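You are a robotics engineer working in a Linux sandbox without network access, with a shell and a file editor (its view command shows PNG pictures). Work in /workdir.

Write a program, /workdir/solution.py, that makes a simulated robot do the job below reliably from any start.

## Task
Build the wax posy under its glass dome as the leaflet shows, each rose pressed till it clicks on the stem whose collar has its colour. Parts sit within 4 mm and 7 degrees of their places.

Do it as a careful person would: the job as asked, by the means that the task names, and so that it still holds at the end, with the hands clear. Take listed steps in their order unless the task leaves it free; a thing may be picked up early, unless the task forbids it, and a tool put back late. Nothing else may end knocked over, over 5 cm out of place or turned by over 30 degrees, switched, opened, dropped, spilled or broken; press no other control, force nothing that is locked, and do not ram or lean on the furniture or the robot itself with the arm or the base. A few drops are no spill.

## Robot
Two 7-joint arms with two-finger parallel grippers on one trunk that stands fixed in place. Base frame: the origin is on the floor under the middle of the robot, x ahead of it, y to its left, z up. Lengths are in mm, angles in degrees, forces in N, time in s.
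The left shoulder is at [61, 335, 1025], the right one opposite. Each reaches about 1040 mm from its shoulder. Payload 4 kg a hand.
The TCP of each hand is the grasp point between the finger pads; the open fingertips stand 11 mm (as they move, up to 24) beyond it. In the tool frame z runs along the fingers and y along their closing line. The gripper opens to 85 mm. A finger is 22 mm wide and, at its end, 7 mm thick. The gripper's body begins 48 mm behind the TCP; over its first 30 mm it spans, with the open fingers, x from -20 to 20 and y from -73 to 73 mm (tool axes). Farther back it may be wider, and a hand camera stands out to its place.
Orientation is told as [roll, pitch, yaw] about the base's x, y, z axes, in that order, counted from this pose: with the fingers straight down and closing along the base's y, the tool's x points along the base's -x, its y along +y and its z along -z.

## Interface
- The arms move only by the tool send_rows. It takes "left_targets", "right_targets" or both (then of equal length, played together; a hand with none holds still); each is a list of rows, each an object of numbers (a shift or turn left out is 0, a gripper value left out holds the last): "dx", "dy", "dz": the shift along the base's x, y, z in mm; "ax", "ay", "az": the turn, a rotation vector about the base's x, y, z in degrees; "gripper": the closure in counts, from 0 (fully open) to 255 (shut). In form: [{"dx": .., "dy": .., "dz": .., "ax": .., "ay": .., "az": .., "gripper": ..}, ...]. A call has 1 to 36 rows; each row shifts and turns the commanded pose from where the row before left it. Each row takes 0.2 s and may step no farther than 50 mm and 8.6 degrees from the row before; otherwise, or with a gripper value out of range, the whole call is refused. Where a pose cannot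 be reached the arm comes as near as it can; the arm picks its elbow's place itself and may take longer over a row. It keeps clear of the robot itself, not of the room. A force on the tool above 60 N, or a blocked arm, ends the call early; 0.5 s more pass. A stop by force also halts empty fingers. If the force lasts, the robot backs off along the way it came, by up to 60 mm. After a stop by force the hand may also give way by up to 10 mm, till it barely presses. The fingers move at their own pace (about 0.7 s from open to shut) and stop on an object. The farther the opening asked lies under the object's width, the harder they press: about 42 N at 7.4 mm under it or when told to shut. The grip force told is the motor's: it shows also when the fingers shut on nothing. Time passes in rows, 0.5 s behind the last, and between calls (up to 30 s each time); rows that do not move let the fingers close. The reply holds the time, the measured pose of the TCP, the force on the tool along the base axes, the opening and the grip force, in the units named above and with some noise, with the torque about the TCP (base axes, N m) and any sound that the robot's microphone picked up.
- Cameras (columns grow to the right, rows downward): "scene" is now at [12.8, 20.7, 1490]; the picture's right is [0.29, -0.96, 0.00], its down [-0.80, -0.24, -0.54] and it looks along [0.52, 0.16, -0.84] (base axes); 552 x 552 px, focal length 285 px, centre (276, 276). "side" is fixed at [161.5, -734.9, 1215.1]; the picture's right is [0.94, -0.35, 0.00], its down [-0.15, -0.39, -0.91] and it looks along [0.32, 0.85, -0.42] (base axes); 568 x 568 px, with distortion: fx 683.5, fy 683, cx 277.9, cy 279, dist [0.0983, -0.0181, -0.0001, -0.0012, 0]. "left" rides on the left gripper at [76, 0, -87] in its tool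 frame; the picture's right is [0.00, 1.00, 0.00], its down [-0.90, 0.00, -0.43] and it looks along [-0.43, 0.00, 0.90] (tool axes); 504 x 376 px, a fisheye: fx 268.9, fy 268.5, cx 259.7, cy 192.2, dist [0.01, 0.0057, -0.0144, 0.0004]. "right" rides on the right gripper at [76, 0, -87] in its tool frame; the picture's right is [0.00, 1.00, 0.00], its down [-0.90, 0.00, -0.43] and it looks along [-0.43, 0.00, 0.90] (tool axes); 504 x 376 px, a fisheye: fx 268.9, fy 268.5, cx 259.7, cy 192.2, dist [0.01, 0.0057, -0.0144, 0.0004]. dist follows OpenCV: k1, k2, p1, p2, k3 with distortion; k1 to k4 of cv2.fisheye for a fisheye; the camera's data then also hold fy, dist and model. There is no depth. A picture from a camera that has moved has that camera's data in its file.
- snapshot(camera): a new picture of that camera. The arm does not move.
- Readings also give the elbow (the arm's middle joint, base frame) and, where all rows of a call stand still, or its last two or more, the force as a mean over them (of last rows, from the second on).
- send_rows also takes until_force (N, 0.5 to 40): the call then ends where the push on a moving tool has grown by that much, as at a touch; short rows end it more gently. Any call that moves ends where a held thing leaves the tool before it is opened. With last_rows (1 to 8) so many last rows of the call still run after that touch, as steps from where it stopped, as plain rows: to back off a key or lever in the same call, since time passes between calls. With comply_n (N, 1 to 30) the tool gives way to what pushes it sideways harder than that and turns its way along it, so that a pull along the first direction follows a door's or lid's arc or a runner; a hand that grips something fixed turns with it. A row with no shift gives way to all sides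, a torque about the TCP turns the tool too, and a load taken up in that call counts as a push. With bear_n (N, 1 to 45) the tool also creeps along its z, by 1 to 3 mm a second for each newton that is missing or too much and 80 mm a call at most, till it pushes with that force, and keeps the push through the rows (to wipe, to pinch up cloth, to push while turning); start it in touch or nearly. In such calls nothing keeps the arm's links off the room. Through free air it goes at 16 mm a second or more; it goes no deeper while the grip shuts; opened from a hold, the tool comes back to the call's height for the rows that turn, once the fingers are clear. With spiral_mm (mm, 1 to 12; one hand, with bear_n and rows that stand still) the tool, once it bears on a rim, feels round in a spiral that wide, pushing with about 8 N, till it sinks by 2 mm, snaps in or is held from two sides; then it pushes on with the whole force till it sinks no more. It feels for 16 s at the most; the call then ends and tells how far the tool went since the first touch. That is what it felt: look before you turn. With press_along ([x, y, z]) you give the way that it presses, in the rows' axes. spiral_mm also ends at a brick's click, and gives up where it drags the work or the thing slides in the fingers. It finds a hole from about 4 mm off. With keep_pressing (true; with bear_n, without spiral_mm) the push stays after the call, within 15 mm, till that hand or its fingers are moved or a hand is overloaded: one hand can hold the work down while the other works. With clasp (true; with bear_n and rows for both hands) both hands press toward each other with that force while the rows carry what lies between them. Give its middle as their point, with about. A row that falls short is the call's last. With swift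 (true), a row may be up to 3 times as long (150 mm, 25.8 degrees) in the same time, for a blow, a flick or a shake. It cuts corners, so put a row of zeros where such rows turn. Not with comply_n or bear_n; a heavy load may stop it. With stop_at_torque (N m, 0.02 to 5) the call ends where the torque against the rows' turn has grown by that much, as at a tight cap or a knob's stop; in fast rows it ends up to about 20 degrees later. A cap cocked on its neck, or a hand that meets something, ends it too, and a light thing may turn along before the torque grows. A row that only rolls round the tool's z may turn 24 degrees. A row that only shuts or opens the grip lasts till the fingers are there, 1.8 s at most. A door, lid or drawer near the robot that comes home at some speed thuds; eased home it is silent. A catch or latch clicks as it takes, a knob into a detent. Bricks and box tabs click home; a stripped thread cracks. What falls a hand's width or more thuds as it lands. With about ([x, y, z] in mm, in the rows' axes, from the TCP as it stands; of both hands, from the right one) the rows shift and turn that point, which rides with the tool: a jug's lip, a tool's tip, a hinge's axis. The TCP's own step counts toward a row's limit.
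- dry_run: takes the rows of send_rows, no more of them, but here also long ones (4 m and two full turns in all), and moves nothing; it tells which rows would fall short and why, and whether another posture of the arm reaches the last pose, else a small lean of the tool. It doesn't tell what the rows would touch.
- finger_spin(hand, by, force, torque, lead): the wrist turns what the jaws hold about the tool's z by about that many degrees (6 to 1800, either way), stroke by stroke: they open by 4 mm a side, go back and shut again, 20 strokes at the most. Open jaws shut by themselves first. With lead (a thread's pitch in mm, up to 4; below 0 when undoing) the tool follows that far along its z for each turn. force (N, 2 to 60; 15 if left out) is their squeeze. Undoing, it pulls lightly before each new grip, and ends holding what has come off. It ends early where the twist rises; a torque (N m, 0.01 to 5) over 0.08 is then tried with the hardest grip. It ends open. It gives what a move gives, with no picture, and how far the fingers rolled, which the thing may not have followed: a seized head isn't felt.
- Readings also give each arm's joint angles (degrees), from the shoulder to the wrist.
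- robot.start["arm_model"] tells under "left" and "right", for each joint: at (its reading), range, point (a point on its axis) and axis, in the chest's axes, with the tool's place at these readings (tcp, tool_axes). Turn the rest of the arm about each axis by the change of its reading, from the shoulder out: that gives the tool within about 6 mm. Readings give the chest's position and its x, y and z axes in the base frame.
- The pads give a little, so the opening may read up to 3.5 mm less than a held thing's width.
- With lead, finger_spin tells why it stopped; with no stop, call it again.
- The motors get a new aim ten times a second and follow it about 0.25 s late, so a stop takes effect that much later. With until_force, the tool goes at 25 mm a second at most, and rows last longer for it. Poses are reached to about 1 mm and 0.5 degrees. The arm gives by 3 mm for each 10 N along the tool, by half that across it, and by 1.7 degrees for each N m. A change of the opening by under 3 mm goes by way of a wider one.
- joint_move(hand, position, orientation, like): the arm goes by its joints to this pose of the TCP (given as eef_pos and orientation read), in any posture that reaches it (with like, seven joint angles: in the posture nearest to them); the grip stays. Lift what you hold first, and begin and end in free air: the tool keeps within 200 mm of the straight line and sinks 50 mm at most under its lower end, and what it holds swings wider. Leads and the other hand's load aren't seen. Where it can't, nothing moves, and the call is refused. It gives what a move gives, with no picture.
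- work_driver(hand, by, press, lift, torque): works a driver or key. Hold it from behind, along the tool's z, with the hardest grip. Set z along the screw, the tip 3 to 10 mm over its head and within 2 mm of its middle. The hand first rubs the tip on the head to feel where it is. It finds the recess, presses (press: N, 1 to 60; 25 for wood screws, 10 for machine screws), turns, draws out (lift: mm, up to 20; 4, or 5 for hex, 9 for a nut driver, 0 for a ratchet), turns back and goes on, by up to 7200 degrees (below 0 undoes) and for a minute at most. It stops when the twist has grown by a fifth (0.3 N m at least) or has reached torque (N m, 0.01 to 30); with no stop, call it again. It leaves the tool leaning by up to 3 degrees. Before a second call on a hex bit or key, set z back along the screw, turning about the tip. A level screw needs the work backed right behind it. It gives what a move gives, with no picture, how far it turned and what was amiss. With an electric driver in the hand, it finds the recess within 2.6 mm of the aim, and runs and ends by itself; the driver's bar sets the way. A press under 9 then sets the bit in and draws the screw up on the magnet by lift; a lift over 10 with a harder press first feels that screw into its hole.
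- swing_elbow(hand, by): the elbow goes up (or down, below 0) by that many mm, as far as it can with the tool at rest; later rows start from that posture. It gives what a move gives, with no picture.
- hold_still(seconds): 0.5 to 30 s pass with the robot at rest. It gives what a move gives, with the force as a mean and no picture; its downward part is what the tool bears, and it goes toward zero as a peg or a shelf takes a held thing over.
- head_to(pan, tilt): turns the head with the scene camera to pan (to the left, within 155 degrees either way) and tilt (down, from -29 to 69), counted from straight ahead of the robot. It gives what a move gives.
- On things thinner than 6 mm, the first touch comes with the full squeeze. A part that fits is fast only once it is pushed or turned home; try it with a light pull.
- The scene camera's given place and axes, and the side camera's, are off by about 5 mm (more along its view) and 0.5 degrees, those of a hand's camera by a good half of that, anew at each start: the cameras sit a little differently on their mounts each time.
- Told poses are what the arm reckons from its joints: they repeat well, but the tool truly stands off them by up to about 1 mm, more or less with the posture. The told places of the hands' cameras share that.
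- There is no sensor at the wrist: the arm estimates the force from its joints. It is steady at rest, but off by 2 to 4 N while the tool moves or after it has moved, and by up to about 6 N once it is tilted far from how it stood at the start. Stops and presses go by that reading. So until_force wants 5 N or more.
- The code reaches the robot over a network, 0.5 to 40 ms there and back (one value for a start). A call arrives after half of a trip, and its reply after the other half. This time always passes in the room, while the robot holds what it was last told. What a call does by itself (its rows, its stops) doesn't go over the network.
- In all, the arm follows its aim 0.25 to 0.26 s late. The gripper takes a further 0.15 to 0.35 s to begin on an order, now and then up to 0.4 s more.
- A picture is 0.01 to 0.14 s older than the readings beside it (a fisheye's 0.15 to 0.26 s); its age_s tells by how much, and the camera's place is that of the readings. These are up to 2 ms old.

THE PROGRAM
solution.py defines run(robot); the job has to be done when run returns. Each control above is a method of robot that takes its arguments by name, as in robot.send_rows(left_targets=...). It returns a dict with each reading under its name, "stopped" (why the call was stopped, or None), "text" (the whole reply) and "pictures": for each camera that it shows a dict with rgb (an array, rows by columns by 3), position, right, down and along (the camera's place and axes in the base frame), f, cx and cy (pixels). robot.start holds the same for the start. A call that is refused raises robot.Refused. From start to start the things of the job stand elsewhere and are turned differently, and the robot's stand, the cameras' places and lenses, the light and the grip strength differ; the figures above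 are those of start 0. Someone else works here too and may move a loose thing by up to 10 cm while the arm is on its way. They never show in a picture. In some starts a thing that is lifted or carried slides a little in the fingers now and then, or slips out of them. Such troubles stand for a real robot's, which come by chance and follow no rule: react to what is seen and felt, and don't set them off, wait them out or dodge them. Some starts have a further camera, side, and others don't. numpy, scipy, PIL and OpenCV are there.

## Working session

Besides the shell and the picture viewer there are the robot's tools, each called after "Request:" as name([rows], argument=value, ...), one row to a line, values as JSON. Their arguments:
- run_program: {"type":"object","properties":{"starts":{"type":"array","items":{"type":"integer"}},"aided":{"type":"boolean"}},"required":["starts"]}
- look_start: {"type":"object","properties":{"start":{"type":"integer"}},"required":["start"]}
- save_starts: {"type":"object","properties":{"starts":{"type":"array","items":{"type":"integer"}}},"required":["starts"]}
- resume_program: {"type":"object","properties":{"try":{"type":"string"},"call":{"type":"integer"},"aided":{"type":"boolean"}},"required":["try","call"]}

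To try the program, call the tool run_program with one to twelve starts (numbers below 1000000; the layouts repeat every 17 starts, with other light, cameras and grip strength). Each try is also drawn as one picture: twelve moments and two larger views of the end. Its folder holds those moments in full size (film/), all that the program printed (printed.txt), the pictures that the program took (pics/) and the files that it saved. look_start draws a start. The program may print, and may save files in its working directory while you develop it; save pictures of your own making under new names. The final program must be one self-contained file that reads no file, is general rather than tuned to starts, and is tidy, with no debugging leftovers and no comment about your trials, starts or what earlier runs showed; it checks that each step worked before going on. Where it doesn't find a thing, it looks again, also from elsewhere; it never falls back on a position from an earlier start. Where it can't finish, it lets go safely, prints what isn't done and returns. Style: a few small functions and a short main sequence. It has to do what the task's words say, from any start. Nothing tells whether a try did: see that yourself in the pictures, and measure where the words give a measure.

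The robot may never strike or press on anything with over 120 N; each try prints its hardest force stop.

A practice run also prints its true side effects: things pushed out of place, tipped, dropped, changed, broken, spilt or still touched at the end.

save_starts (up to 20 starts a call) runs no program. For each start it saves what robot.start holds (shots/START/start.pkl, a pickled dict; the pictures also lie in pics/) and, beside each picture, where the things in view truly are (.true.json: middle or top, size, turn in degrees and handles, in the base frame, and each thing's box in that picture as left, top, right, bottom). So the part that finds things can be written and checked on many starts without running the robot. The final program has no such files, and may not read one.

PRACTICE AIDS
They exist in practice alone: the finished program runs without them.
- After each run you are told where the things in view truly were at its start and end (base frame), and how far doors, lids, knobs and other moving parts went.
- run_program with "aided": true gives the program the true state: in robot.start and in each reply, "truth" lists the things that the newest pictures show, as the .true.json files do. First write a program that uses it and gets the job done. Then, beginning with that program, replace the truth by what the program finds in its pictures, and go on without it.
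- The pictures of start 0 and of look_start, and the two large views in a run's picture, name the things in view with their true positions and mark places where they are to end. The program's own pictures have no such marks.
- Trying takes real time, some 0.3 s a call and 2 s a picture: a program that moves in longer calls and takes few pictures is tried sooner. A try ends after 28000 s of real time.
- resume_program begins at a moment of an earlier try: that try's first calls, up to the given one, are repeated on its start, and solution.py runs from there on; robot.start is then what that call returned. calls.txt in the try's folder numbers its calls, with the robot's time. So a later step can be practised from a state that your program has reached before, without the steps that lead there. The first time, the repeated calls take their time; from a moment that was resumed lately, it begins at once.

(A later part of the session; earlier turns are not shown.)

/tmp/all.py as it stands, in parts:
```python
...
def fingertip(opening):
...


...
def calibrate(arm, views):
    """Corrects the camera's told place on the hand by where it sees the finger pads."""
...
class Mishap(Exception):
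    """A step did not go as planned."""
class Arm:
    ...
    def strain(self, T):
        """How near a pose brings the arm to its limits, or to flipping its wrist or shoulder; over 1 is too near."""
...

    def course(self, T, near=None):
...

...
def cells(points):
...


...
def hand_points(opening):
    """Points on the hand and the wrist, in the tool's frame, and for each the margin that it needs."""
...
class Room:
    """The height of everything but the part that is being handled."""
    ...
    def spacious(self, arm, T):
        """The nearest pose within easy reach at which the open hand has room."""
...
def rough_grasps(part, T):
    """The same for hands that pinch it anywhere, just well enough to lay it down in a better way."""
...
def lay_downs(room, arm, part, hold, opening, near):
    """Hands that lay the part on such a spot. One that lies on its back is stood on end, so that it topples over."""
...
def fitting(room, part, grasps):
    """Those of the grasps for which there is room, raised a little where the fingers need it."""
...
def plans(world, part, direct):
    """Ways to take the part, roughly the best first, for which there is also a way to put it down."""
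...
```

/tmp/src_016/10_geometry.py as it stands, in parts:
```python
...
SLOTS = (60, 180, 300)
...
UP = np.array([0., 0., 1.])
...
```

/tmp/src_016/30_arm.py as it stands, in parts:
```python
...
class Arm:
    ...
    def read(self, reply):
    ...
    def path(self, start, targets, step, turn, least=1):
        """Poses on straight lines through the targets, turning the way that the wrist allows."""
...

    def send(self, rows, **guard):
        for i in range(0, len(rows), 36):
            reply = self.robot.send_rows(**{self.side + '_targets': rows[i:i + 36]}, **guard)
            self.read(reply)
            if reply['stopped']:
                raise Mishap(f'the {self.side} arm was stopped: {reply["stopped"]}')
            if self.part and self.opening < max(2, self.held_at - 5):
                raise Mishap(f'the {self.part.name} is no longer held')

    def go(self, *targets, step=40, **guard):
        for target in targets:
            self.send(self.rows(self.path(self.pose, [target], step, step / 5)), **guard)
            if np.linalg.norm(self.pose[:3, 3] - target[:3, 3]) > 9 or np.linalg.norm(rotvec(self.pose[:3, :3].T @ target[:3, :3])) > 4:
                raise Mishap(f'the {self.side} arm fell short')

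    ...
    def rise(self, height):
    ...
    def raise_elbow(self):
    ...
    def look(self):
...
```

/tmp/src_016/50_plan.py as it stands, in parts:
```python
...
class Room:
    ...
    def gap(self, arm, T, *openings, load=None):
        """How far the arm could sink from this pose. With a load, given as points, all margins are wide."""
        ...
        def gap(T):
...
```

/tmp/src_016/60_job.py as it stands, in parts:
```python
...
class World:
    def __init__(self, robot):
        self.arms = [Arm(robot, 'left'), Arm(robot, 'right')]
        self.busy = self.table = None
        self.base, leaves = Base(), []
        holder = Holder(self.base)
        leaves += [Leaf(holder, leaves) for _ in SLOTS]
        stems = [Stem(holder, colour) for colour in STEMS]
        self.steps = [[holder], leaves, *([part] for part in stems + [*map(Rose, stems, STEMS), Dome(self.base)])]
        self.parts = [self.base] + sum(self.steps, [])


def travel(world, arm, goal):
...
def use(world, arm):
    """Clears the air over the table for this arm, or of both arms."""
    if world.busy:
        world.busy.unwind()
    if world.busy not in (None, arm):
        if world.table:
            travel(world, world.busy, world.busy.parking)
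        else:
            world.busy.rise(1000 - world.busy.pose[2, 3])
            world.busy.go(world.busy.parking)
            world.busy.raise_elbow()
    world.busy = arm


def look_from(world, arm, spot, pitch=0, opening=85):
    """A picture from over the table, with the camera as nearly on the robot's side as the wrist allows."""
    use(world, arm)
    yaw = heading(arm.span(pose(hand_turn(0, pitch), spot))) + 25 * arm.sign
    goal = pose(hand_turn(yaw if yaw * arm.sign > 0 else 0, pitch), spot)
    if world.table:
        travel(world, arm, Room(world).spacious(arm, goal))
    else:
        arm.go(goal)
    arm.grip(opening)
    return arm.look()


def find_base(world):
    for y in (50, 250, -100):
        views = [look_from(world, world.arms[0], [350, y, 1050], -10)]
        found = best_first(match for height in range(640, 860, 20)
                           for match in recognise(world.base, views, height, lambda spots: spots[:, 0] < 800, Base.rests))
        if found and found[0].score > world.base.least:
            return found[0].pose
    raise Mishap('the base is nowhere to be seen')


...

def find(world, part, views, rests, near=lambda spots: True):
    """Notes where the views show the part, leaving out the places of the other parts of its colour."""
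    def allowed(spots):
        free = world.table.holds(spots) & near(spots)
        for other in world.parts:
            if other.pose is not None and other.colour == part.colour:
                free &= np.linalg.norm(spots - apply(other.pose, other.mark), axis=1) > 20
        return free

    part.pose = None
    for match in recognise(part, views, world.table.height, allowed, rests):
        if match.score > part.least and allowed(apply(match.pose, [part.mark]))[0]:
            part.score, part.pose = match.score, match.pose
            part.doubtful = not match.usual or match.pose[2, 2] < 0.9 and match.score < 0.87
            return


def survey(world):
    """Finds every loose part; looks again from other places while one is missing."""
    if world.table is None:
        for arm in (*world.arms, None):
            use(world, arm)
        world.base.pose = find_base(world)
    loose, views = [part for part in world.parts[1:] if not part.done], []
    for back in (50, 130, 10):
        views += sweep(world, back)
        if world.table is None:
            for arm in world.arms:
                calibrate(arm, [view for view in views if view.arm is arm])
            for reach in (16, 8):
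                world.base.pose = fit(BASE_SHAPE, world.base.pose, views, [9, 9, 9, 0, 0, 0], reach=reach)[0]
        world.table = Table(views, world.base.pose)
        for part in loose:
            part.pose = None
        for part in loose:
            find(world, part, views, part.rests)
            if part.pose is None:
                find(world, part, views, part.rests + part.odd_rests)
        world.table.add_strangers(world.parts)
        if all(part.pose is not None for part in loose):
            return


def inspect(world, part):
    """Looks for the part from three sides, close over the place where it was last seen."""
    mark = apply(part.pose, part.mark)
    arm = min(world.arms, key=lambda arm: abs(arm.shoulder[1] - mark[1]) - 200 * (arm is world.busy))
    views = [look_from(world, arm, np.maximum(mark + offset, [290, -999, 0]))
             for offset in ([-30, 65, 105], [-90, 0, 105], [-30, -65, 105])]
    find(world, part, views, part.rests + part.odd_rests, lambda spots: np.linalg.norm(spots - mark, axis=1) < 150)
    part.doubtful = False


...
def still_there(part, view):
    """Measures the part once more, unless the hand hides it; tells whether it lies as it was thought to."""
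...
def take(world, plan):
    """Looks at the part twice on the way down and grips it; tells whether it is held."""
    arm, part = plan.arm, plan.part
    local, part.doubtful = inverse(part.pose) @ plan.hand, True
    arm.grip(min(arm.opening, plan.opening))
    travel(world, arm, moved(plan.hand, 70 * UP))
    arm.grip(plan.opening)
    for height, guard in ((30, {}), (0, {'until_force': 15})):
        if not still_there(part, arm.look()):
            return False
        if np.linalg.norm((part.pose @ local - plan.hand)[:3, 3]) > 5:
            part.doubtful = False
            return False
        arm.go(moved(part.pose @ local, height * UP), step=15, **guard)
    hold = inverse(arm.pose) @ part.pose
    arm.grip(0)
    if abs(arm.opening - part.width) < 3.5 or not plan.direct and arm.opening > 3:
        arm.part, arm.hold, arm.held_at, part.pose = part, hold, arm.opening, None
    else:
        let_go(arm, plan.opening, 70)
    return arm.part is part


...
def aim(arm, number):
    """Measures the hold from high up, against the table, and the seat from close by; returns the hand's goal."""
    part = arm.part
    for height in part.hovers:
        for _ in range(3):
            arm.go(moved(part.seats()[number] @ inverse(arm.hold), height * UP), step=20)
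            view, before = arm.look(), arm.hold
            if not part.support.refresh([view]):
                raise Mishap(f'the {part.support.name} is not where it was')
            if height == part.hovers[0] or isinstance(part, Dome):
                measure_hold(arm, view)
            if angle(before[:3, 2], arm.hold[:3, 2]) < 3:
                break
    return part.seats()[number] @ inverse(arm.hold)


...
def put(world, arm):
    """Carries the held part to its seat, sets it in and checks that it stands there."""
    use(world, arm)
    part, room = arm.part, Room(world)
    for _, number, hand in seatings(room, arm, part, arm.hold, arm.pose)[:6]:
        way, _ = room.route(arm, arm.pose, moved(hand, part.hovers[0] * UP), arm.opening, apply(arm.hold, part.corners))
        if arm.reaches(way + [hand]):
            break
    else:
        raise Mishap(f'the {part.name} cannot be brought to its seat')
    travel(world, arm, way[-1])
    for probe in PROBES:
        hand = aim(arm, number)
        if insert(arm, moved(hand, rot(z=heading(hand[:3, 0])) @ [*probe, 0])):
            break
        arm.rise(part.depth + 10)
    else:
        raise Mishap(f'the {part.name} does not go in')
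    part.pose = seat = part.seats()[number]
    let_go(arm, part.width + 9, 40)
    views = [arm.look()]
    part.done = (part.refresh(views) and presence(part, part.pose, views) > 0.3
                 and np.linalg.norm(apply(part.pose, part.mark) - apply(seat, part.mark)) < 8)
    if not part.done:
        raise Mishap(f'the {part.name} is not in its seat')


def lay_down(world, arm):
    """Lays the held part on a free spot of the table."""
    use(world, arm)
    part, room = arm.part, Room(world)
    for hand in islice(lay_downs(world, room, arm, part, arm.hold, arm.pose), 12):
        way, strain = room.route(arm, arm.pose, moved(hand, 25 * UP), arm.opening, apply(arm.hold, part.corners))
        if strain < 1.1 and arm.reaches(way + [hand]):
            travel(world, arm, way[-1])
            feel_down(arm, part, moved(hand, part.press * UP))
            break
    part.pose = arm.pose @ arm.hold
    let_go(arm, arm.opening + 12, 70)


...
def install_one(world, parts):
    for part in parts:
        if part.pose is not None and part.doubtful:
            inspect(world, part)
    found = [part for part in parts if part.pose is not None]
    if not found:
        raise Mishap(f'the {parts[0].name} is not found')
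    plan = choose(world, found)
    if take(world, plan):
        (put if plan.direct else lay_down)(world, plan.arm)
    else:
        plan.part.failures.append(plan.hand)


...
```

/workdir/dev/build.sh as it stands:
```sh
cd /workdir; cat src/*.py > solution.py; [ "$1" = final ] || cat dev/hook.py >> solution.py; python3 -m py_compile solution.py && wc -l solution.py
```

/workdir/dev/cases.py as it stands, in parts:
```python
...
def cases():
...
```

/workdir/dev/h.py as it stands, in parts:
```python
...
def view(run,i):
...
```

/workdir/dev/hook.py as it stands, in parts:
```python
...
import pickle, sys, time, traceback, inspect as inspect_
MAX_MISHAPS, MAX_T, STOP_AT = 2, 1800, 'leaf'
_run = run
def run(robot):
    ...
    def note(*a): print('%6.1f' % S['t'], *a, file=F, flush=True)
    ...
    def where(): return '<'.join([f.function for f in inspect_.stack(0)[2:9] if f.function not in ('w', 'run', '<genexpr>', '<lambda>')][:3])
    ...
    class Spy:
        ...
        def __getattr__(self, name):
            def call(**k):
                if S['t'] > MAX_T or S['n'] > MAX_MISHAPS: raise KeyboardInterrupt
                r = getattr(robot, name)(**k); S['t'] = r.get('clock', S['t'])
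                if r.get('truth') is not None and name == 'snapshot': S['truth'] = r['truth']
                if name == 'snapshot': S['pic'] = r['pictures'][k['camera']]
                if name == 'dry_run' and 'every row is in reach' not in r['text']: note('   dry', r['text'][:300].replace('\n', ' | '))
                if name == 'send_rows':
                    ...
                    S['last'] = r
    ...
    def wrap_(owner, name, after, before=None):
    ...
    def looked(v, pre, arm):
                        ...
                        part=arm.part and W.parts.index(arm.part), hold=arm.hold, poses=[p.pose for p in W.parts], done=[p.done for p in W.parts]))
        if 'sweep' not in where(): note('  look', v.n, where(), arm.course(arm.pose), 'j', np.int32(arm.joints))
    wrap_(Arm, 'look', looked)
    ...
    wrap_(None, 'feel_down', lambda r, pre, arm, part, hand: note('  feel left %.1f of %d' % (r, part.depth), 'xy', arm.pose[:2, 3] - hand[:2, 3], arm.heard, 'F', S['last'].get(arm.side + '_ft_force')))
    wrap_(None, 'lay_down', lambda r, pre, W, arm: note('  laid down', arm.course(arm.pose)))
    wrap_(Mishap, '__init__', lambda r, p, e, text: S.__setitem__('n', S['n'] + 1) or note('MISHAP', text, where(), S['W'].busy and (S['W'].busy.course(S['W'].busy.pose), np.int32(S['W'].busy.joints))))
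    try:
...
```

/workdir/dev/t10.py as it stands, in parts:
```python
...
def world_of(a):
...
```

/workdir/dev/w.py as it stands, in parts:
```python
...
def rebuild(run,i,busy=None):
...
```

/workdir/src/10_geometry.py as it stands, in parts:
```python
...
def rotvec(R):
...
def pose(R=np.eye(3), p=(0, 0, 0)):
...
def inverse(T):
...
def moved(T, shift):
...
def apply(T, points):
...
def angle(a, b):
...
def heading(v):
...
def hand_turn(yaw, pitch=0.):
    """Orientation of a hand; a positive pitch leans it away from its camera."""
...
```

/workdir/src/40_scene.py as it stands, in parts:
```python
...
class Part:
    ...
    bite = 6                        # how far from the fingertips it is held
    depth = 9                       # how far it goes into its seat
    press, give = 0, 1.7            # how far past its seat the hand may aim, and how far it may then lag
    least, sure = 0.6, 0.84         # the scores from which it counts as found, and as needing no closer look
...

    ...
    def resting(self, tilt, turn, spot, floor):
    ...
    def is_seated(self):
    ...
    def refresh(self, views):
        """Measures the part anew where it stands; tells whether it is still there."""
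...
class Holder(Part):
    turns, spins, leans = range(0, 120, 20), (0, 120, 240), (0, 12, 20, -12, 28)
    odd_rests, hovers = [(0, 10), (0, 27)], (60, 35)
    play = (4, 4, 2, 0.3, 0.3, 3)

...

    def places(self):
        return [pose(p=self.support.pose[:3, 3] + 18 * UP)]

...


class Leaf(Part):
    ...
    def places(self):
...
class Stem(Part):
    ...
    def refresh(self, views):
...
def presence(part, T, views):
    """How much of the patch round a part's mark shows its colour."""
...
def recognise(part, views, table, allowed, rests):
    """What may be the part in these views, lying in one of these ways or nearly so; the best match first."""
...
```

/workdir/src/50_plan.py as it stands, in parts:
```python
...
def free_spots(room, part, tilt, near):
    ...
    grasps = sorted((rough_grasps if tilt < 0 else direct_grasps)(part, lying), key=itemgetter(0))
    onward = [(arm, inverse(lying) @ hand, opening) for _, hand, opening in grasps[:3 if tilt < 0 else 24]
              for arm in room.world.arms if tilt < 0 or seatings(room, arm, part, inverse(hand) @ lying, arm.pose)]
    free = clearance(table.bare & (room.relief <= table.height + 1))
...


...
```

```bash
cd /workdir && python - <<'E'
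def sub(f,a,b,n=1):
    s=open(f).read(); assert a in s,(f,a); open(f,'w').write(s.replace(a,b) if n==0 else s.replace(a,b,n))
f='src/60_job.py'
sub(f,"""    if world.busy not in (None, arm):
        if world.table:
            travel(world, world.busy, world.busy.parking)
        else:
            world.busy.rise(1000 - world.busy.pose[2, 3])
            world.busy.go(world.busy.parking)
            world.busy.raise_elbow()
""","""    if world.busy not in (None, arm):
        travel(world, world.busy, world.busy.parking)
""")
sub(f,"""    goal = pose(hand_turn(yaw if yaw * arm.sign > 0 else 0, pitch), spot)
    if world.table:
        travel(world, arm, Room(world).spacious(arm, goal))
    else:
        arm.go(goal)
""","""    travel(world, arm, Room(world).spacious(arm, pose(hand_turn(yaw if yaw * arm.sign > 0 else 0, pitch), spot)))
""")
sub(f,"""            part.doubtful = not match.usual or match.pose[2, 2] < 0.9 and match.score < 0.87
            return
""","""            part.doubtful = not match.usual or match.score < part.sure
            return True
    return False
""")
sub(f,"""    part.pose = None
    for match in recognise(part, views, world""","""    part.pose = None
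    for match in recognise(part, views, world""")
sub(f,"""            find(world, part, views, part.rests)
            if part.pose is None:
                find(world, part, views, part.rests + part.odd_rests)
""","""            find(world, part, views, part.rests) or find(world, part, views, all_rests(world, part))
""")
sub(f,"""def find(world, part""",'''def all_rests(world, part):
    """Every way in which the part may lie, also in or on its seat."""
    seats = part.places()[:1] if part.support.done else []
    return part.rests + part.odd_rests + [(0, seat[2, 3] + up - world.table.height) for seat in seats for up in (0, 8)]


def find(world, part''')
sub(f,"""    find(world, part, views, part.rests + part.odd_rests, lambda spots: np.linalg.norm(spots - mark, axis=1) < 150)
    part.doubtful = False
""","""    for reach in (25, 150):
        if find(world, part, views, all_rests(world, part), lambda spots: np.linalg.norm(spots - mark, axis=1) < reach):
            part.doubtful, part.done = False, part.support.done and part.is_seated()
            return
""")
sub(f,"""        if world.table is None:
            for arm in world.arms:
                calibrate(arm, [view for view in views if view.arm is arm])
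            for reach""","""        if world.table is None:
            for arm in world.arms:
                calibrate(arm, [view for view in views if view.arm is arm])
        if not world.holder.done:
            for reach""")
sub(f,"""    if world.table is None:
        for arm in (*world.arms, None):
            use(world, arm)
        world.base.pose = find_base(world)
""","""    if not world.base.done:
        world.base.pose, world.base.done = find_base(world), True
""")
sub(f,"""    try:
        survey(world)
""","""    try:
        for arm in (*world.arms, None):
            use(world, arm)
        survey(world)
""")
sub(f,"""        holder = Holder(self.base)
        leaves += [Leaf(holder, leaves) for _ in SLOTS]
""","""        self.holder = holder = Holder(self.base)
        leaves += [Leaf(holder, leaves) for _ in SLOTS]
""")
sub(f,"""            if not part.support.refresh([view]):
                raise""","""            if not part.support.refresh([view]):
                part.support.done = not isinstance(part.support, Base)
                raise""")
sub(f,"""    for height, guard in ((30, {}), (0, {'until_force': 15})):
        if not still_there(part, arm.look()):
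            return False
        if np.linalg.norm((part.pose @ local - plan.hand)[:3, 3]) > 5:
            part.doubtful = False
            return False
        arm.go(moved(part.pose @ local, height * UP), step=15, **guard)
    hold""","""    for height in (35, 0):
        if not still_there(part, arm.look()):
            return False
        if np.linalg.norm((part.pose @ local - plan.hand)[:3, 3]) > 5:
            part.doubtful = False
            return False
        if arm.touch(pose(plan.hand[:3, :3] if plan.tight else (part.pose @ local)[:3, :3], (part.pose @ local)[:3, 3] + height * UP)) > 4:
            arm.rise(70)
            return False
    hold""".replace("pose(plan.hand[:3, :3] if plan.tight else (part.pose @ local)[:3, :3], (part.pose @ local)[:3, 3] + height * UP)","moved(part.pose @ local, height * UP)"))
sub(f,"""    part.pose = seat = part.seats()[number]
""","""    part.pose = part.seats()[number]
""")
sub(f,"""    part.done = (part.refresh(views) and presence(part, part.pose, views) > 0.3
                 and np.linalg.norm(apply(part.pose, part.mark) - apply(seat, part.mark)) < 8)
""","""    part.done = part.refresh(views) and presence(part, part.pose, views) > 0.3 and part.is_seated()
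""")
sub(f,"lay_downs(world, room, arm, part, arm.hold, arm.pose)","lay_downs(room, arm, part, arm.hold, arm.opening, arm.pose[:3, 3])")
sub(f,"""    for part in parts:
        if part.pose is not None and part.doubtful:
            inspect(world, part)
    found = [part for part in parts if part.pose is not None]
""","""    for part in parts:
        if part.pose is not None and (part.doubtful or part.is_seated()):
            inspect(world, part)
        if part.done:
            return
    found = [part for part in parts if part.pose is not None]
""")
f='src/30_arm.py'
sub(f,"""    def send(self, rows, **guard):
        for i in range(0, len(rows), 36):
            reply = self.robot.send_rows(**{self.side + '_targets': rows[i:i + 36]}, **guard)
""","""    def send(self, rows):
        for i in range(0, len(rows), 36):
            reply = self.robot.send_rows(**{self.side + '_targets': rows[i:i + 36]})
""")
sub(f,"""    def go(self, *targets, step=40, **guard):
        for target in targets:
            self.send(self.rows(self.path(self.pose, [target], step, step / 5)), **guard)
""","""    def touch(self, target):
        \"\"\"Goes gently to a pose close by, unless something is in the way; returns how far it stays from it.\"\"\"
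        rows = self.rows(self.path(self.pose, [target], 15, 3))
        self.read(self.robot.send_rows(**{self.side + '_targets': rows}, until_force=12))
        return np.linalg.norm((self.pose - target)[:3, 3])

    def go(self, *targets, step=40):
        for target in targets:
            self.send(self.rows(self.path(self.pose, [target], step, step / 5)))
""")
sub('src/40_scene.py',"""    def places(self):
        return [pose(p=self.support.pose[:3, 3] + 18 * UP)]""","""    def places(self):
        return [pose(p=self.support.pose[:3, 3] + 18 * UP)]""")
f='dev/hook.py'
sub(f,"2, 1800, 'leaf'","4, 1800, None")
sub(f,"""                r = getattr(robot, name)(**k); S['t']""","""                try: r = getattr(robot, name)(**k)
                except robot.Refused as e: note('   REFUSED', name, str(e)[:400], str(k)[:200]); raise
                if name == 'joint_move': note('   joint_move', r['text'][:200].replace('\\n', ' | '))
                S['t']""")
sub(f,"if 'sweep' not in where(): note(","if 'sweep' not in where() or arm.joints[1] < 5: note(")
sub(f,"    wrap_(None, 'lay_down'","    wrap_(Arm, 'touch', lambda r, pre, arm, T: r > 1.5 and note('  touch left %.1f' % r))\n    wrap_(None, 'lay_down'")
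E
grep -n "def is_seated" -A4 src/40_scene.py; sed -n '/^def survey/,/^def inspect/p' src/60_job.py
```

```text
40:    def is_seated(self):
41-        off = [apply(self.pose - seat, np.vstack([self.mark, self.corners])) for seat in self.seats()]
42-        return any(lengths[0] < 5 and lengths.max() < 9 for lengths in np.linalg.norm(off, axis=2))
43-
44-    def refresh(self, views):
def survey(world):
    """Finds every loose part; looks again from other places while one is missing."""
    if not world.base.done:
        world.base.pose, world.base.done = find_base(world), True
    loose, views = [part for part in world.parts[1:] if not part.done], []
    for back in (50, 130, 10):
        views += sweep(world, back)
        if world.table is None:
            for arm in world.arms:
                calibrate(arm, [view for view in views if view.arm is arm])
        if not world.holder.done:
            for reach in (16, 8):
                world.base.pose = fit(BASE_SHAPE, world.base.pose, views, [9, 9, 9, 0, 0, 0], reach=reach)[0]
        world.table = Table(views, world.base.pose)
        for part in loose:
            part.pose = None
        for part in loose:
            find(world, part, views, part.rests) or find(world, part, views, all_rests(world, part))
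        world.table.add_strangers(world.parts)
        if all(part.pose is not None for part in loose):
            return


def inspect(world, part):
```

```bash
cd /workdir && python - <<'E'
def sub(f,a,b,n=1):
    s=open(f).read(); assert a in s,(f,a); open(f,'w').write(s.replace(a,b) if n==0 else s.replace(a,b,n))
f='src/60_job.py'
sub(f,"""                part.support.done = not isinstance(part.support, Base)
""","")
sub(f,"""    if not world.base.done:
        world.base.pose, world.base.done = find_base(world), True
""","""    if not world.holder.done:
        find_base(world)
""")
sub(f,"""            return found[0].pose
    raise Mishap('the base is nowhere to be seen')
""","""            world.base.pose, world.base.done = found[0].pose, True
            return
    if not world.base.done:
        raise Mishap('the base is nowhere to be seen')
""")
f='src/40_scene.py'
sub(f,"""        off = [apply(self.pose - seat, np.vstack([self.mark, self.corners])) for seat in self.seats()]
        return any(lengths[0] < 5 and lengths.max() < 9 for lengths in np.linalg.norm(off, axis=2))
""","""        return any(np.linalg.norm(apply(self.pose - seat, self.mark)) < 5
                   and np.linalg.norm(rotvec((inverse(seat) @ self.pose)[:3, :3])) < self.leeway for seat in self.seats())
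""")
sub(f,"    depth = 9                       # how far it goes into its seat\n","    depth, leeway = 9, 9            # how far it goes into its seat, and by what angle it may seem to be off there\n")
sub(f,"odd_rests, hovers = [(0, 10), (0, 27)], (60, 35)","odd_rests, hovers, leeway = [(0, 10), (0, 27)], (60, 35), 5")
E
sh dev/build.sh; cat > /tmp/a.py <<'E'
exec(open('/workdir/dev/cases.py').read())
for k,(name,W,p) in enumerate(cases()):
  if name in('back','stem'):
   for it in range(4):
    t0=time.time(); r=next(plans(W,p,True),None) or next(plans(W,p,False),None)
    if not r: print(name,'NOWAY %.0fs'%(time.time()-t0)); break
    plan,way=r; hold=inverse(plan.hand)@p.pose; T=way[-1]@hold
    print(name,plan.arm.side,plan.direct,'cost %.1f'%plan.cost,plan.arm.course(plan.hand).round(),'o%.0f'%plan.opening,'pad at',apply(inverse(hold),[0,0,18]).round(),'top z %.0f'%way[-3][2,3],'-> ',plan.arm.course(way[-1]).round(),'tilt %.0f'%angle(T[:3,2],UP),'y up %.1f'%T[2,1],'low %.0f'%apply(T,p.corners)[:,2].min(),'%.0fs'%(time.time()-t0),flush=True)
    if plan.direct: break
    tilt=87 if name=='stem' else -115 if T[2,1]>0.6 else 73
    p.pose=p.resting(tilt,heading(T[:3,0]) if name=='back' else heading(T[:3,2])-90,apply(T,p.mark),740); W.busy=plan.arm; plan.arm.pose=moved(way[-1],70*UP)
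E
timeout 500 python /tmp/a.py
```

```text
1458 solution.py
stem right False cost 5.9 [ 499.   -0.  765. -195.    0.    0.] o23 pad at [-0. -1. 43.] top z 848 ->  [340. 180. 766. -41.   0.  -0.] tilt 87 y up -1.0 low 742 7s
stem right True cost 7.5 [ 328.  187.  761. -210.  -30.  -51.] o23 pad at [ 0. -7. 41.] top z 866 ->  [ 443.  115.  821. -242.   25.   13.] tilt 0 y up 0.0 low 764 0s
back right False cost 20.1 [295. 148. 768. -60. -26. -15.] o27 pad at [-0.  2. 12.] top z 814 ->  [316. 194. 769. -29. -15. -26.] tilt 115 y up 0.9 low 742 14s
back right False cost 19.6 [316. 194. 767. -30. -15. -26.] o27 pad at [-0.  2. 12.] top z 814 ->  [316. 406. 769.  30.  15. -26.] tilt 115 y up 0.9 low 742 13s
back right False cost 20.9 [316. 406. 767.  30.  15. -26.] o27 pad at [ 0.  2. 12.] top z 814 ->  [316. 406. 769.  30.  15. -26.] tilt 115 y up 0.9 low 742 11s
back right False cost 20.9 [316. 406. 767.  30.  15. -26.] o27 pad at [ 0.  2. 12.] top z 814 ->  [316. 406. 769.  30.  15. -26.] tilt 115 y up 0.9 low 742 12s
```

```bash
cd /workdir && cat > /tmp/a.py <<'E'
exec(open('/workdir/dev/cases.py').read())
def gaps(room,arm,T,*openings):
    points, levels = map(np.concatenate, zip(*(hand_points(round(opening)) for opening in openings)))
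    P=apply(T,points); g=P[:,2]-room.grown[(levels+3,*cells(P))]
    return np.array([g[levels==k].min() for k in range(3)])
W=rebuild('015_start5',70); p=[q for q in W.parts[2:5] if not q.done][0]; room=Room(W,p)
T=p.resting(-115,0,np.array([330,200,0.]),740.)
print('foot',T[:3,3],'zdir',heading(T[:3,2]))
for c,h,o in sorted(rough_grasps(p,T),key=itemgetter(0))[:60]:
    if o>p.width-99:
        a=W.arms[0]; hold=inverse(h)@T
        print('%.1f'%c,a.course(h).round(),'o%.0f'%o,apply(inverse(hold),[0,0,18]).round(),gaps(room,a,h,o).round(),'s %.2f %.2f'%(a.strain(h),W.arms[1].strain(h))) if c<15.5 else 0
E
timeout 500 python /tmp/a.py | head -24
```

```text
foot [330.   231.18 754.41] zdir -90.0
11.7 [330. 213. 756.  90. -60.   0.] o36 [-0.  8. 34.] [-5.  5.  2.] s 0.86 1.67
12.7 [330. 220. 756.  90. -60.   0.] o36 [-0.  5. 28.] [-5.  5.  2.] s 0.84 1.71
13.4 [332. 212. 756.  75. -58.  16.] o38 [-2.  8. 34.] [  -4.    5. -108.] s 0.77 1.75
13.4 [328. 212. 756. 105. -58. -16.] o38 [ 2.  8. 34.] [-4.  5.  2.] s 1.20 1.55
13.4 [330. 209. 759.  90. -45.   0.] o36 [-0.  7. 35.] [-5. 14. 30.] s 1.07 1.42
13.4 [330. 209. 759. 270. -45.   0.] o36 [-0.  7. 35.] [-5. 14.  2.] s 1.07 1.42
13.7 [330. 228. 756.  90. -60.   0.] o32 [-0.  1. 20.] [-5.  5.  2.] s 0.81 1.74
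14.1 [330. 213. 756.  82. -61.   1.] o35 [-1.  8. 34.] [-7.  1. -3.] s 0.83 1.69
14.1 [330. 213. 756.  98. -61.  -1.] o35 [ 1.  8. 34.] [-7.  1. -3.] s 0.88 1.68
14.3 [330. 186. 756. 270.  60.  -0.] o36 [-0.  6. 30.] [-5.  5. -3.] s 0.89 1.68
14.4 [334. 219. 756.  75. -58.  16.] o38 [-0.  5. 28.] [  -5.    5. -106.] s 0.77 1.78
14.4 [326. 219. 756. 105. -58. -16.] o38 [ 0.  5. 28.] [-5.  5.  2.] s 1.17 1.57
14.4 [330. 216. 759.  90. -45.   0.] o36 [-0.  4. 29.] [-5. 14. 30.] s 1.04 1.45
14.4 [330. 216. 759. 270. -45.   0.] o36 [-0.  4. 29.] [-5. 14.  2.] s 1.04 1.45
14.7 [330. 213. 756.  90. -60.   0.] o31 [-0.  8. 34.] [-5.  4.  2.] s 0.86 1.67
14.7 [330. 208. 756.  90. -60.   0.] o36 [-0. 10. 38.] [-5.  5.  2.] s 0.88 1.66
15.1 [330. 220. 756.  82. -61.   1.] o35 [-0.  5. 28.] [-7.  1. -3.] s 0.80 1.72
15.1 [330. 220. 756.  98. -61.  -1.] o35 [ 0.  5. 28.] [-7.  1. -3.] s 0.85 1.71
15.2 [329. 209. 759. 285. -43. -12.] o38 [ 2.  8. 35.] [-4. 15.  3.] s 1.42 1.31
15.2 [331. 209. 759. 255. -43.  12.] o38 [-2.  8. 35.] [ -4.  15. -67.] s 0.79 1.48
15.2 [331. 209. 759.  75. -43.  12.] o38 [-2.  8. 35.] [ -4.  15. -59.] s 0.79 1.48
15.2 [329. 209. 759. 105. -43. -12.] o38 [ 2.  8. 35.] [-4. 15. 30.] s 1.42 1.31
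15.2 [330. 204. 761.  90. -30.   0.] o36 [-0.  7. 36.] [-4. 22. 56.] s 1.18 1.12
```

```bash
cd /workdir && python - <<'E'
def sub(f,a,b,n=1):
    s=open(f).read(); assert a in s,(f,a); open(f,'w').write(s.replace(a,b) if n==0 else s.replace(a,b,n))
f='src/50_plan.py'
sub(f,"""    onward = [(arm, inverse(lying) @ hand, opening) for _, hand, opening in grasps[:3 if tilt < 0 else 24]
""","""    grasps = (grasp for grasp in grasps if apply(grasp[1], hand_points(round(grasp[2]))[0])[:, 2].min() > -3)
    onward = [(arm, inverse(lying) @ hand, opening) for _, hand, opening in islice(grasps, 2 if tilt < 0 else 24)
""")
E
cat > /tmp/a.py <<'E'
exec(open('/workdir/dev/cases.py').read())
for k,(name,W,p) in enumerate(cases()):
  if name in('back',):
   for it in range(4):
    t0=time.time(); r=next(plans(W,p,True),None) or next(plans(W,p,False),None)
    if not r: print(name,'NOWAY %.0fs'%(time.time()-t0)); break
    plan,way=r; hold=inverse(plan.hand)@p.pose; T=way[-1]@hold
    print(name,plan.arm.side,plan.direct,'cost %.1f'%plan.cost,plan.arm.course(plan.hand).round(),'o%.0f'%plan.opening,'pad at',apply(inverse(hold),[0,0,18]).round(),'top z %.0f'%way[-3][2,3],'-> ',plan.arm.course(way[-1]).round(),'tilt %.0f'%angle(T[:3,2],UP),'y up %.1f'%T[2,1],'low %.0f'%apply(T,p.corners)[:,2].min(),'%.0fs'%(time.time()-t0),flush=True)
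    if plan.direct: break
    tilt=87 if name=='stem' else -115 if T[2,1]>0.6 else 73
    p.pose=p.resting(tilt,heading(T[:3,0]) if name=='back' else heading(T[:3,2])-90,apply(T,p.mark),740); W.busy=plan.arm; plan.arm.pose=moved(way[-1],70*UP)
E
timeout 500 python /tmp/a.py
```

```text
back right False cost 20.1 [295. 148. 768. -60. -26. -15.] o27 pad at [-0.  2. 12.] top z 814 ->  [316. 194. 769. -29. -15. -26.] tilt 115 y up 0.9 low 742 13s
back right False cost 19.6 [316. 194. 767. -30. -15. -26.] o27 pad at [-0.  2. 12.] top z 814 ->  [316. 406. 769.  30.  15. -26.] tilt 115 y up 0.9 low 742 12s
back right False cost 20.9 [316. 406. 767.  30.  15. -26.] o27 pad at [ 0.  2. 12.] top z 814 ->  [316. 406. 769.  30.  15. -26.] tilt 115 y up 0.9 low 742 11s
back right False cost 20.9 [316. 406. 767.  30.  15. -26.] o27 pad at [ 0.  2. 12.] top z 814 ->  [316. 406. 769.  30.  15. -26.] tilt 115 y up 0.9 low 742 11s
```

```bash
cd /workdir && cat > /tmp/a.py <<'E'
exec(open('/workdir/dev/cases.py').read())
W=rebuild('015_start5',70); p=[q for q in W.parts[2:5] if not q.done][0]; room=Room(W,p)
p.pose=T=p.resting(-115,-30,np.array([316,194,0.]),740.)
F=sorted(fitting(room,p,rough_grasps(p,T)),key=itemgetter(0))
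for c,a,h,o in F[:8]:
    hold=inverse(h)@T
    options = [(round(angle(lying[2, :3] @ hold[:3, :3].T, -UP)), tilt) for tilt, lying in p.lyings]
    L=list(islice(lay_downs(room,a,p,hold,o-7,h[:3,3]),1))
    print('%.1f'%c,a.side,a.course(h).round(),'o%.0f'%o,apply(inverse(hold),[0,0,18]).round(),'s %.2f'%a.strain(h),options,len(L))
print({k:len(v) for k,v in room.spots.items()})
lying=p.resting(-115,0,UP,0)
G=[g for g in sorted(rough_grasps(p,lying),key=itemgetter(0)) if apply(g[1], hand_points(round(g[2]))[0])[:, 2].min() > -3][:5]
for c,h,o in G: print('%.1f'%c,W.arms[0].course(h).round(),o, apply(inverse(lying)@h,[0,0,18]).round())
E
timeout 500 python /tmp/a.py
```

```text
21.9 right [ 303.  197.  760. -180.   -0.  -60.] o49 [ 1.  9. 26.] s 0.60 [(124, 73), (60, -115)] 0
22.2 left [320. 202. 762. 240.  52. -30.] o27 [-0.  2.  6.] s 0.79 [(128, 73), (60, -115)] 0
22.4 right [ 308.  202.  760. -180.   -0.  -60.] o58 [ 3.  6. 20.] s 0.59 [(124, 73), (60, -115)] 0
22.4 right [ 307.  204.  759. -195.  -16.  -58.] o62 [ 2.  6. 22.] s 0.67 [(122, 73), (60, -115)] 0
22.6 left [322. 205. 765.  60.  39. -23.] o27 [-0.  1.  6.] s 0.68 [(143, 73), (45, -115)] 1
23.1 right [327. 194. 762. -45.  32.  32.] o62 [-3.  5. 23.] s 0.57 [(137, 73), (45, -115)] 1
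23.3 right [311. 203. 762. -15. -12. -43.] o62 [ 3.  5. 23.] s 0.56 [(137, 73), (45, -115)] 1
23.4 right [ 309.  204.  759. -195.  -16.  -58.] o62 [ 4.  6. 22.] s 0.67 [(122, 73), (60, -115)] 0
{73: 113, -115: 81}
13.4 [  2.  12.  16.  75. -58.  16.] 38.036281753768115 [-2.  8. 34.]
13.4 [ -2.  12.  16. 105. -58. -16.] 38.036281753768115 [ 2.  8. 34.]
13.4 [  0.   9.  19.  90. -45.   0.] 35.6 [-0.  7. 35.]
13.4 [  0.   9.  19. -90. -45.   0.] 35.6 [-0.  7. 35.]
14.4 [  0.  16.  19.  90. -45.   0.] 35.6 [-0.  4. 29.]
```

```bash
cd /workdir && cat > /tmp/a.py <<'E'
exec(open('/workdir/dev/cases.py').read())
for a in range(17):
    if not os.path.exists('/tmp/w%d.pkl'%a): continue
    W=world_of(a); h=W.parts[1]; h.pose=h.seats()[0]; h.done=True; p=W.parts[2]; room=Room(W,p); out=[]
    for seat in p.seats():
        s=''
        for lean in (50,58,66):
            R=seat[:3,:3]@hand_turn(-90,-lean); 
            if (R[:,2]@seat[:3,1])>0: R=seat[:3,:3]@hand_turn(90,-lean)
            hand=pose(R,apply(seat,p.grip)-R@((0,0,-6)+fingertip(23)*UP))
            st,arm=min((max(arm.strain(hand),arm.strain(moved(hand,90*UP))),arm.side) for arm in W.arms); arm=W.arms[arm=='right']
            s+=' %s%.2f/%+.0f'%(arm.side[0],st,room.gap(arm,hand,23,32))
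        out.append(s)
    print(a,W.base.pose[:2,3].round(),' |'.join(out))
E
timeout 500 python /tmp/a.py
```

```text
0 [450. 100.]  l0.70/+12 l0.75/+5 l0.80/-27 | r0.96/+12 r0.98/+12 r0.96/+2 | r0.63/+12 r0.67/-1 r0.71/-36
1 [450.  50.]  l0.68/+9 l0.73/-23 l0.77/-1074 | r1.10/+12 r1.12/+12 r1.10/+2 | r0.64/+12 r0.69/-0 r0.73/-1074
2 [550.  50.]  l0.77/-85 l0.82/-104 l0.87/-1059 | r1.17/+12 r1.23/+12 r1.24/+2 | r0.74/+12 r0.78/-0 r0.82/-1059
3 [600.  50.]  l0.87/+12 l0.91/+0 l0.98/-32 | r1.18/+12 r1.26/+12 r1.28/+2 | r0.92/+12 r0.95/-0 r1.01/-42
4 [450.  50.]  l0.68/+12 l0.73/+12 l0.77/-1059 | r1.10/+12 r1.12/+10 r1.10/-17 | r0.64/+12 r0.69/-3 r0.73/-1059
5 [450. 100.]  l0.70/-55 l0.75/-78 l0.80/-1074 | r0.96/+12 r0.98/+12 r0.96/+2 | r0.63/+12 r0.67/-0 r0.71/-1074
6 [450.  50.]  l0.68/-85 l0.73/-104 l0.77/-1086 | r1.10/+12 r1.12/+12 r1.10/+2 | r0.64/+12 r0.69/-15 r0.73/-1086
7 [450. 100.]  l0.70/-108 l0.75/-127 l0.80/-1074 | r0.96/+12 r0.98/+8 r0.96/-11 | r0.63/+12 r0.67/-5 r0.71/-1074
8 [500.  50.]  l0.72/-17 l0.77/-45 l0.82/-1074 | r1.15/+12 r1.19/+12 r1.18/+2 | r0.69/+12 r0.73/-0 r0.77/-1074
9 [550.  50.]  l0.77/-55 l0.82/-78 l0.87/-1074 | r1.17/+12 r1.23/+12 r1.24/+2 | r0.74/+12 r0.78/-0 r0.82/-1074
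10 [600.  50.]  l0.87/-55 l0.91/-78 l0.98/-1074 | r1.18/+12 r1.26/-5 r1.28/-28 | r0.92/+12 r0.95/-0 r1.01/-1074
11 [550. -50.]  l0.74/-120 l0.78/-139 l0.82/-1074 | l1.17/+12 l1.23/+12 l1.24/+2 | r0.77/+12 r0.82/-5 r0.87/-1074
12 [450.  50.]  l0.68/+12 l0.73/-25 l0.77/-1074 | r1.10/+12 r1.12/+1 r1.10/-27 | r0.64/+12 r0.69/-14 r0.73/-1074
13 [450.   0.]  l0.66/+12 l0.70/+12 l0.75/-1074 | l1.25/+12 l1.27/+12 l1.24/-2 | r0.66/+12 r0.70/-14 r0.75/-1074
14 [600.   0.]  l0.89/+12 l0.93/+12 l0.99/-1074 | l1.32/+12 l1.41/+12 l1.44/+2 | r0.89/+12 r0.93/-1 r0.99/-1074
15 [400. 100.]  l0.66/+12 l0.71/-19 l0.76/-1059 | r0.90/+12 r0.90/+12 r0.87/+2 | r0.59/+6 r0.63/-30 r0.68/-1059
16 [500.  50.]  l0.72/+12 l0.77/+12 l0.82/-1059 | r1.15/+12 r1.19/+12 r1.18/+2 | r0.69/+12 r0.73/-20 r0.77/-1059
```

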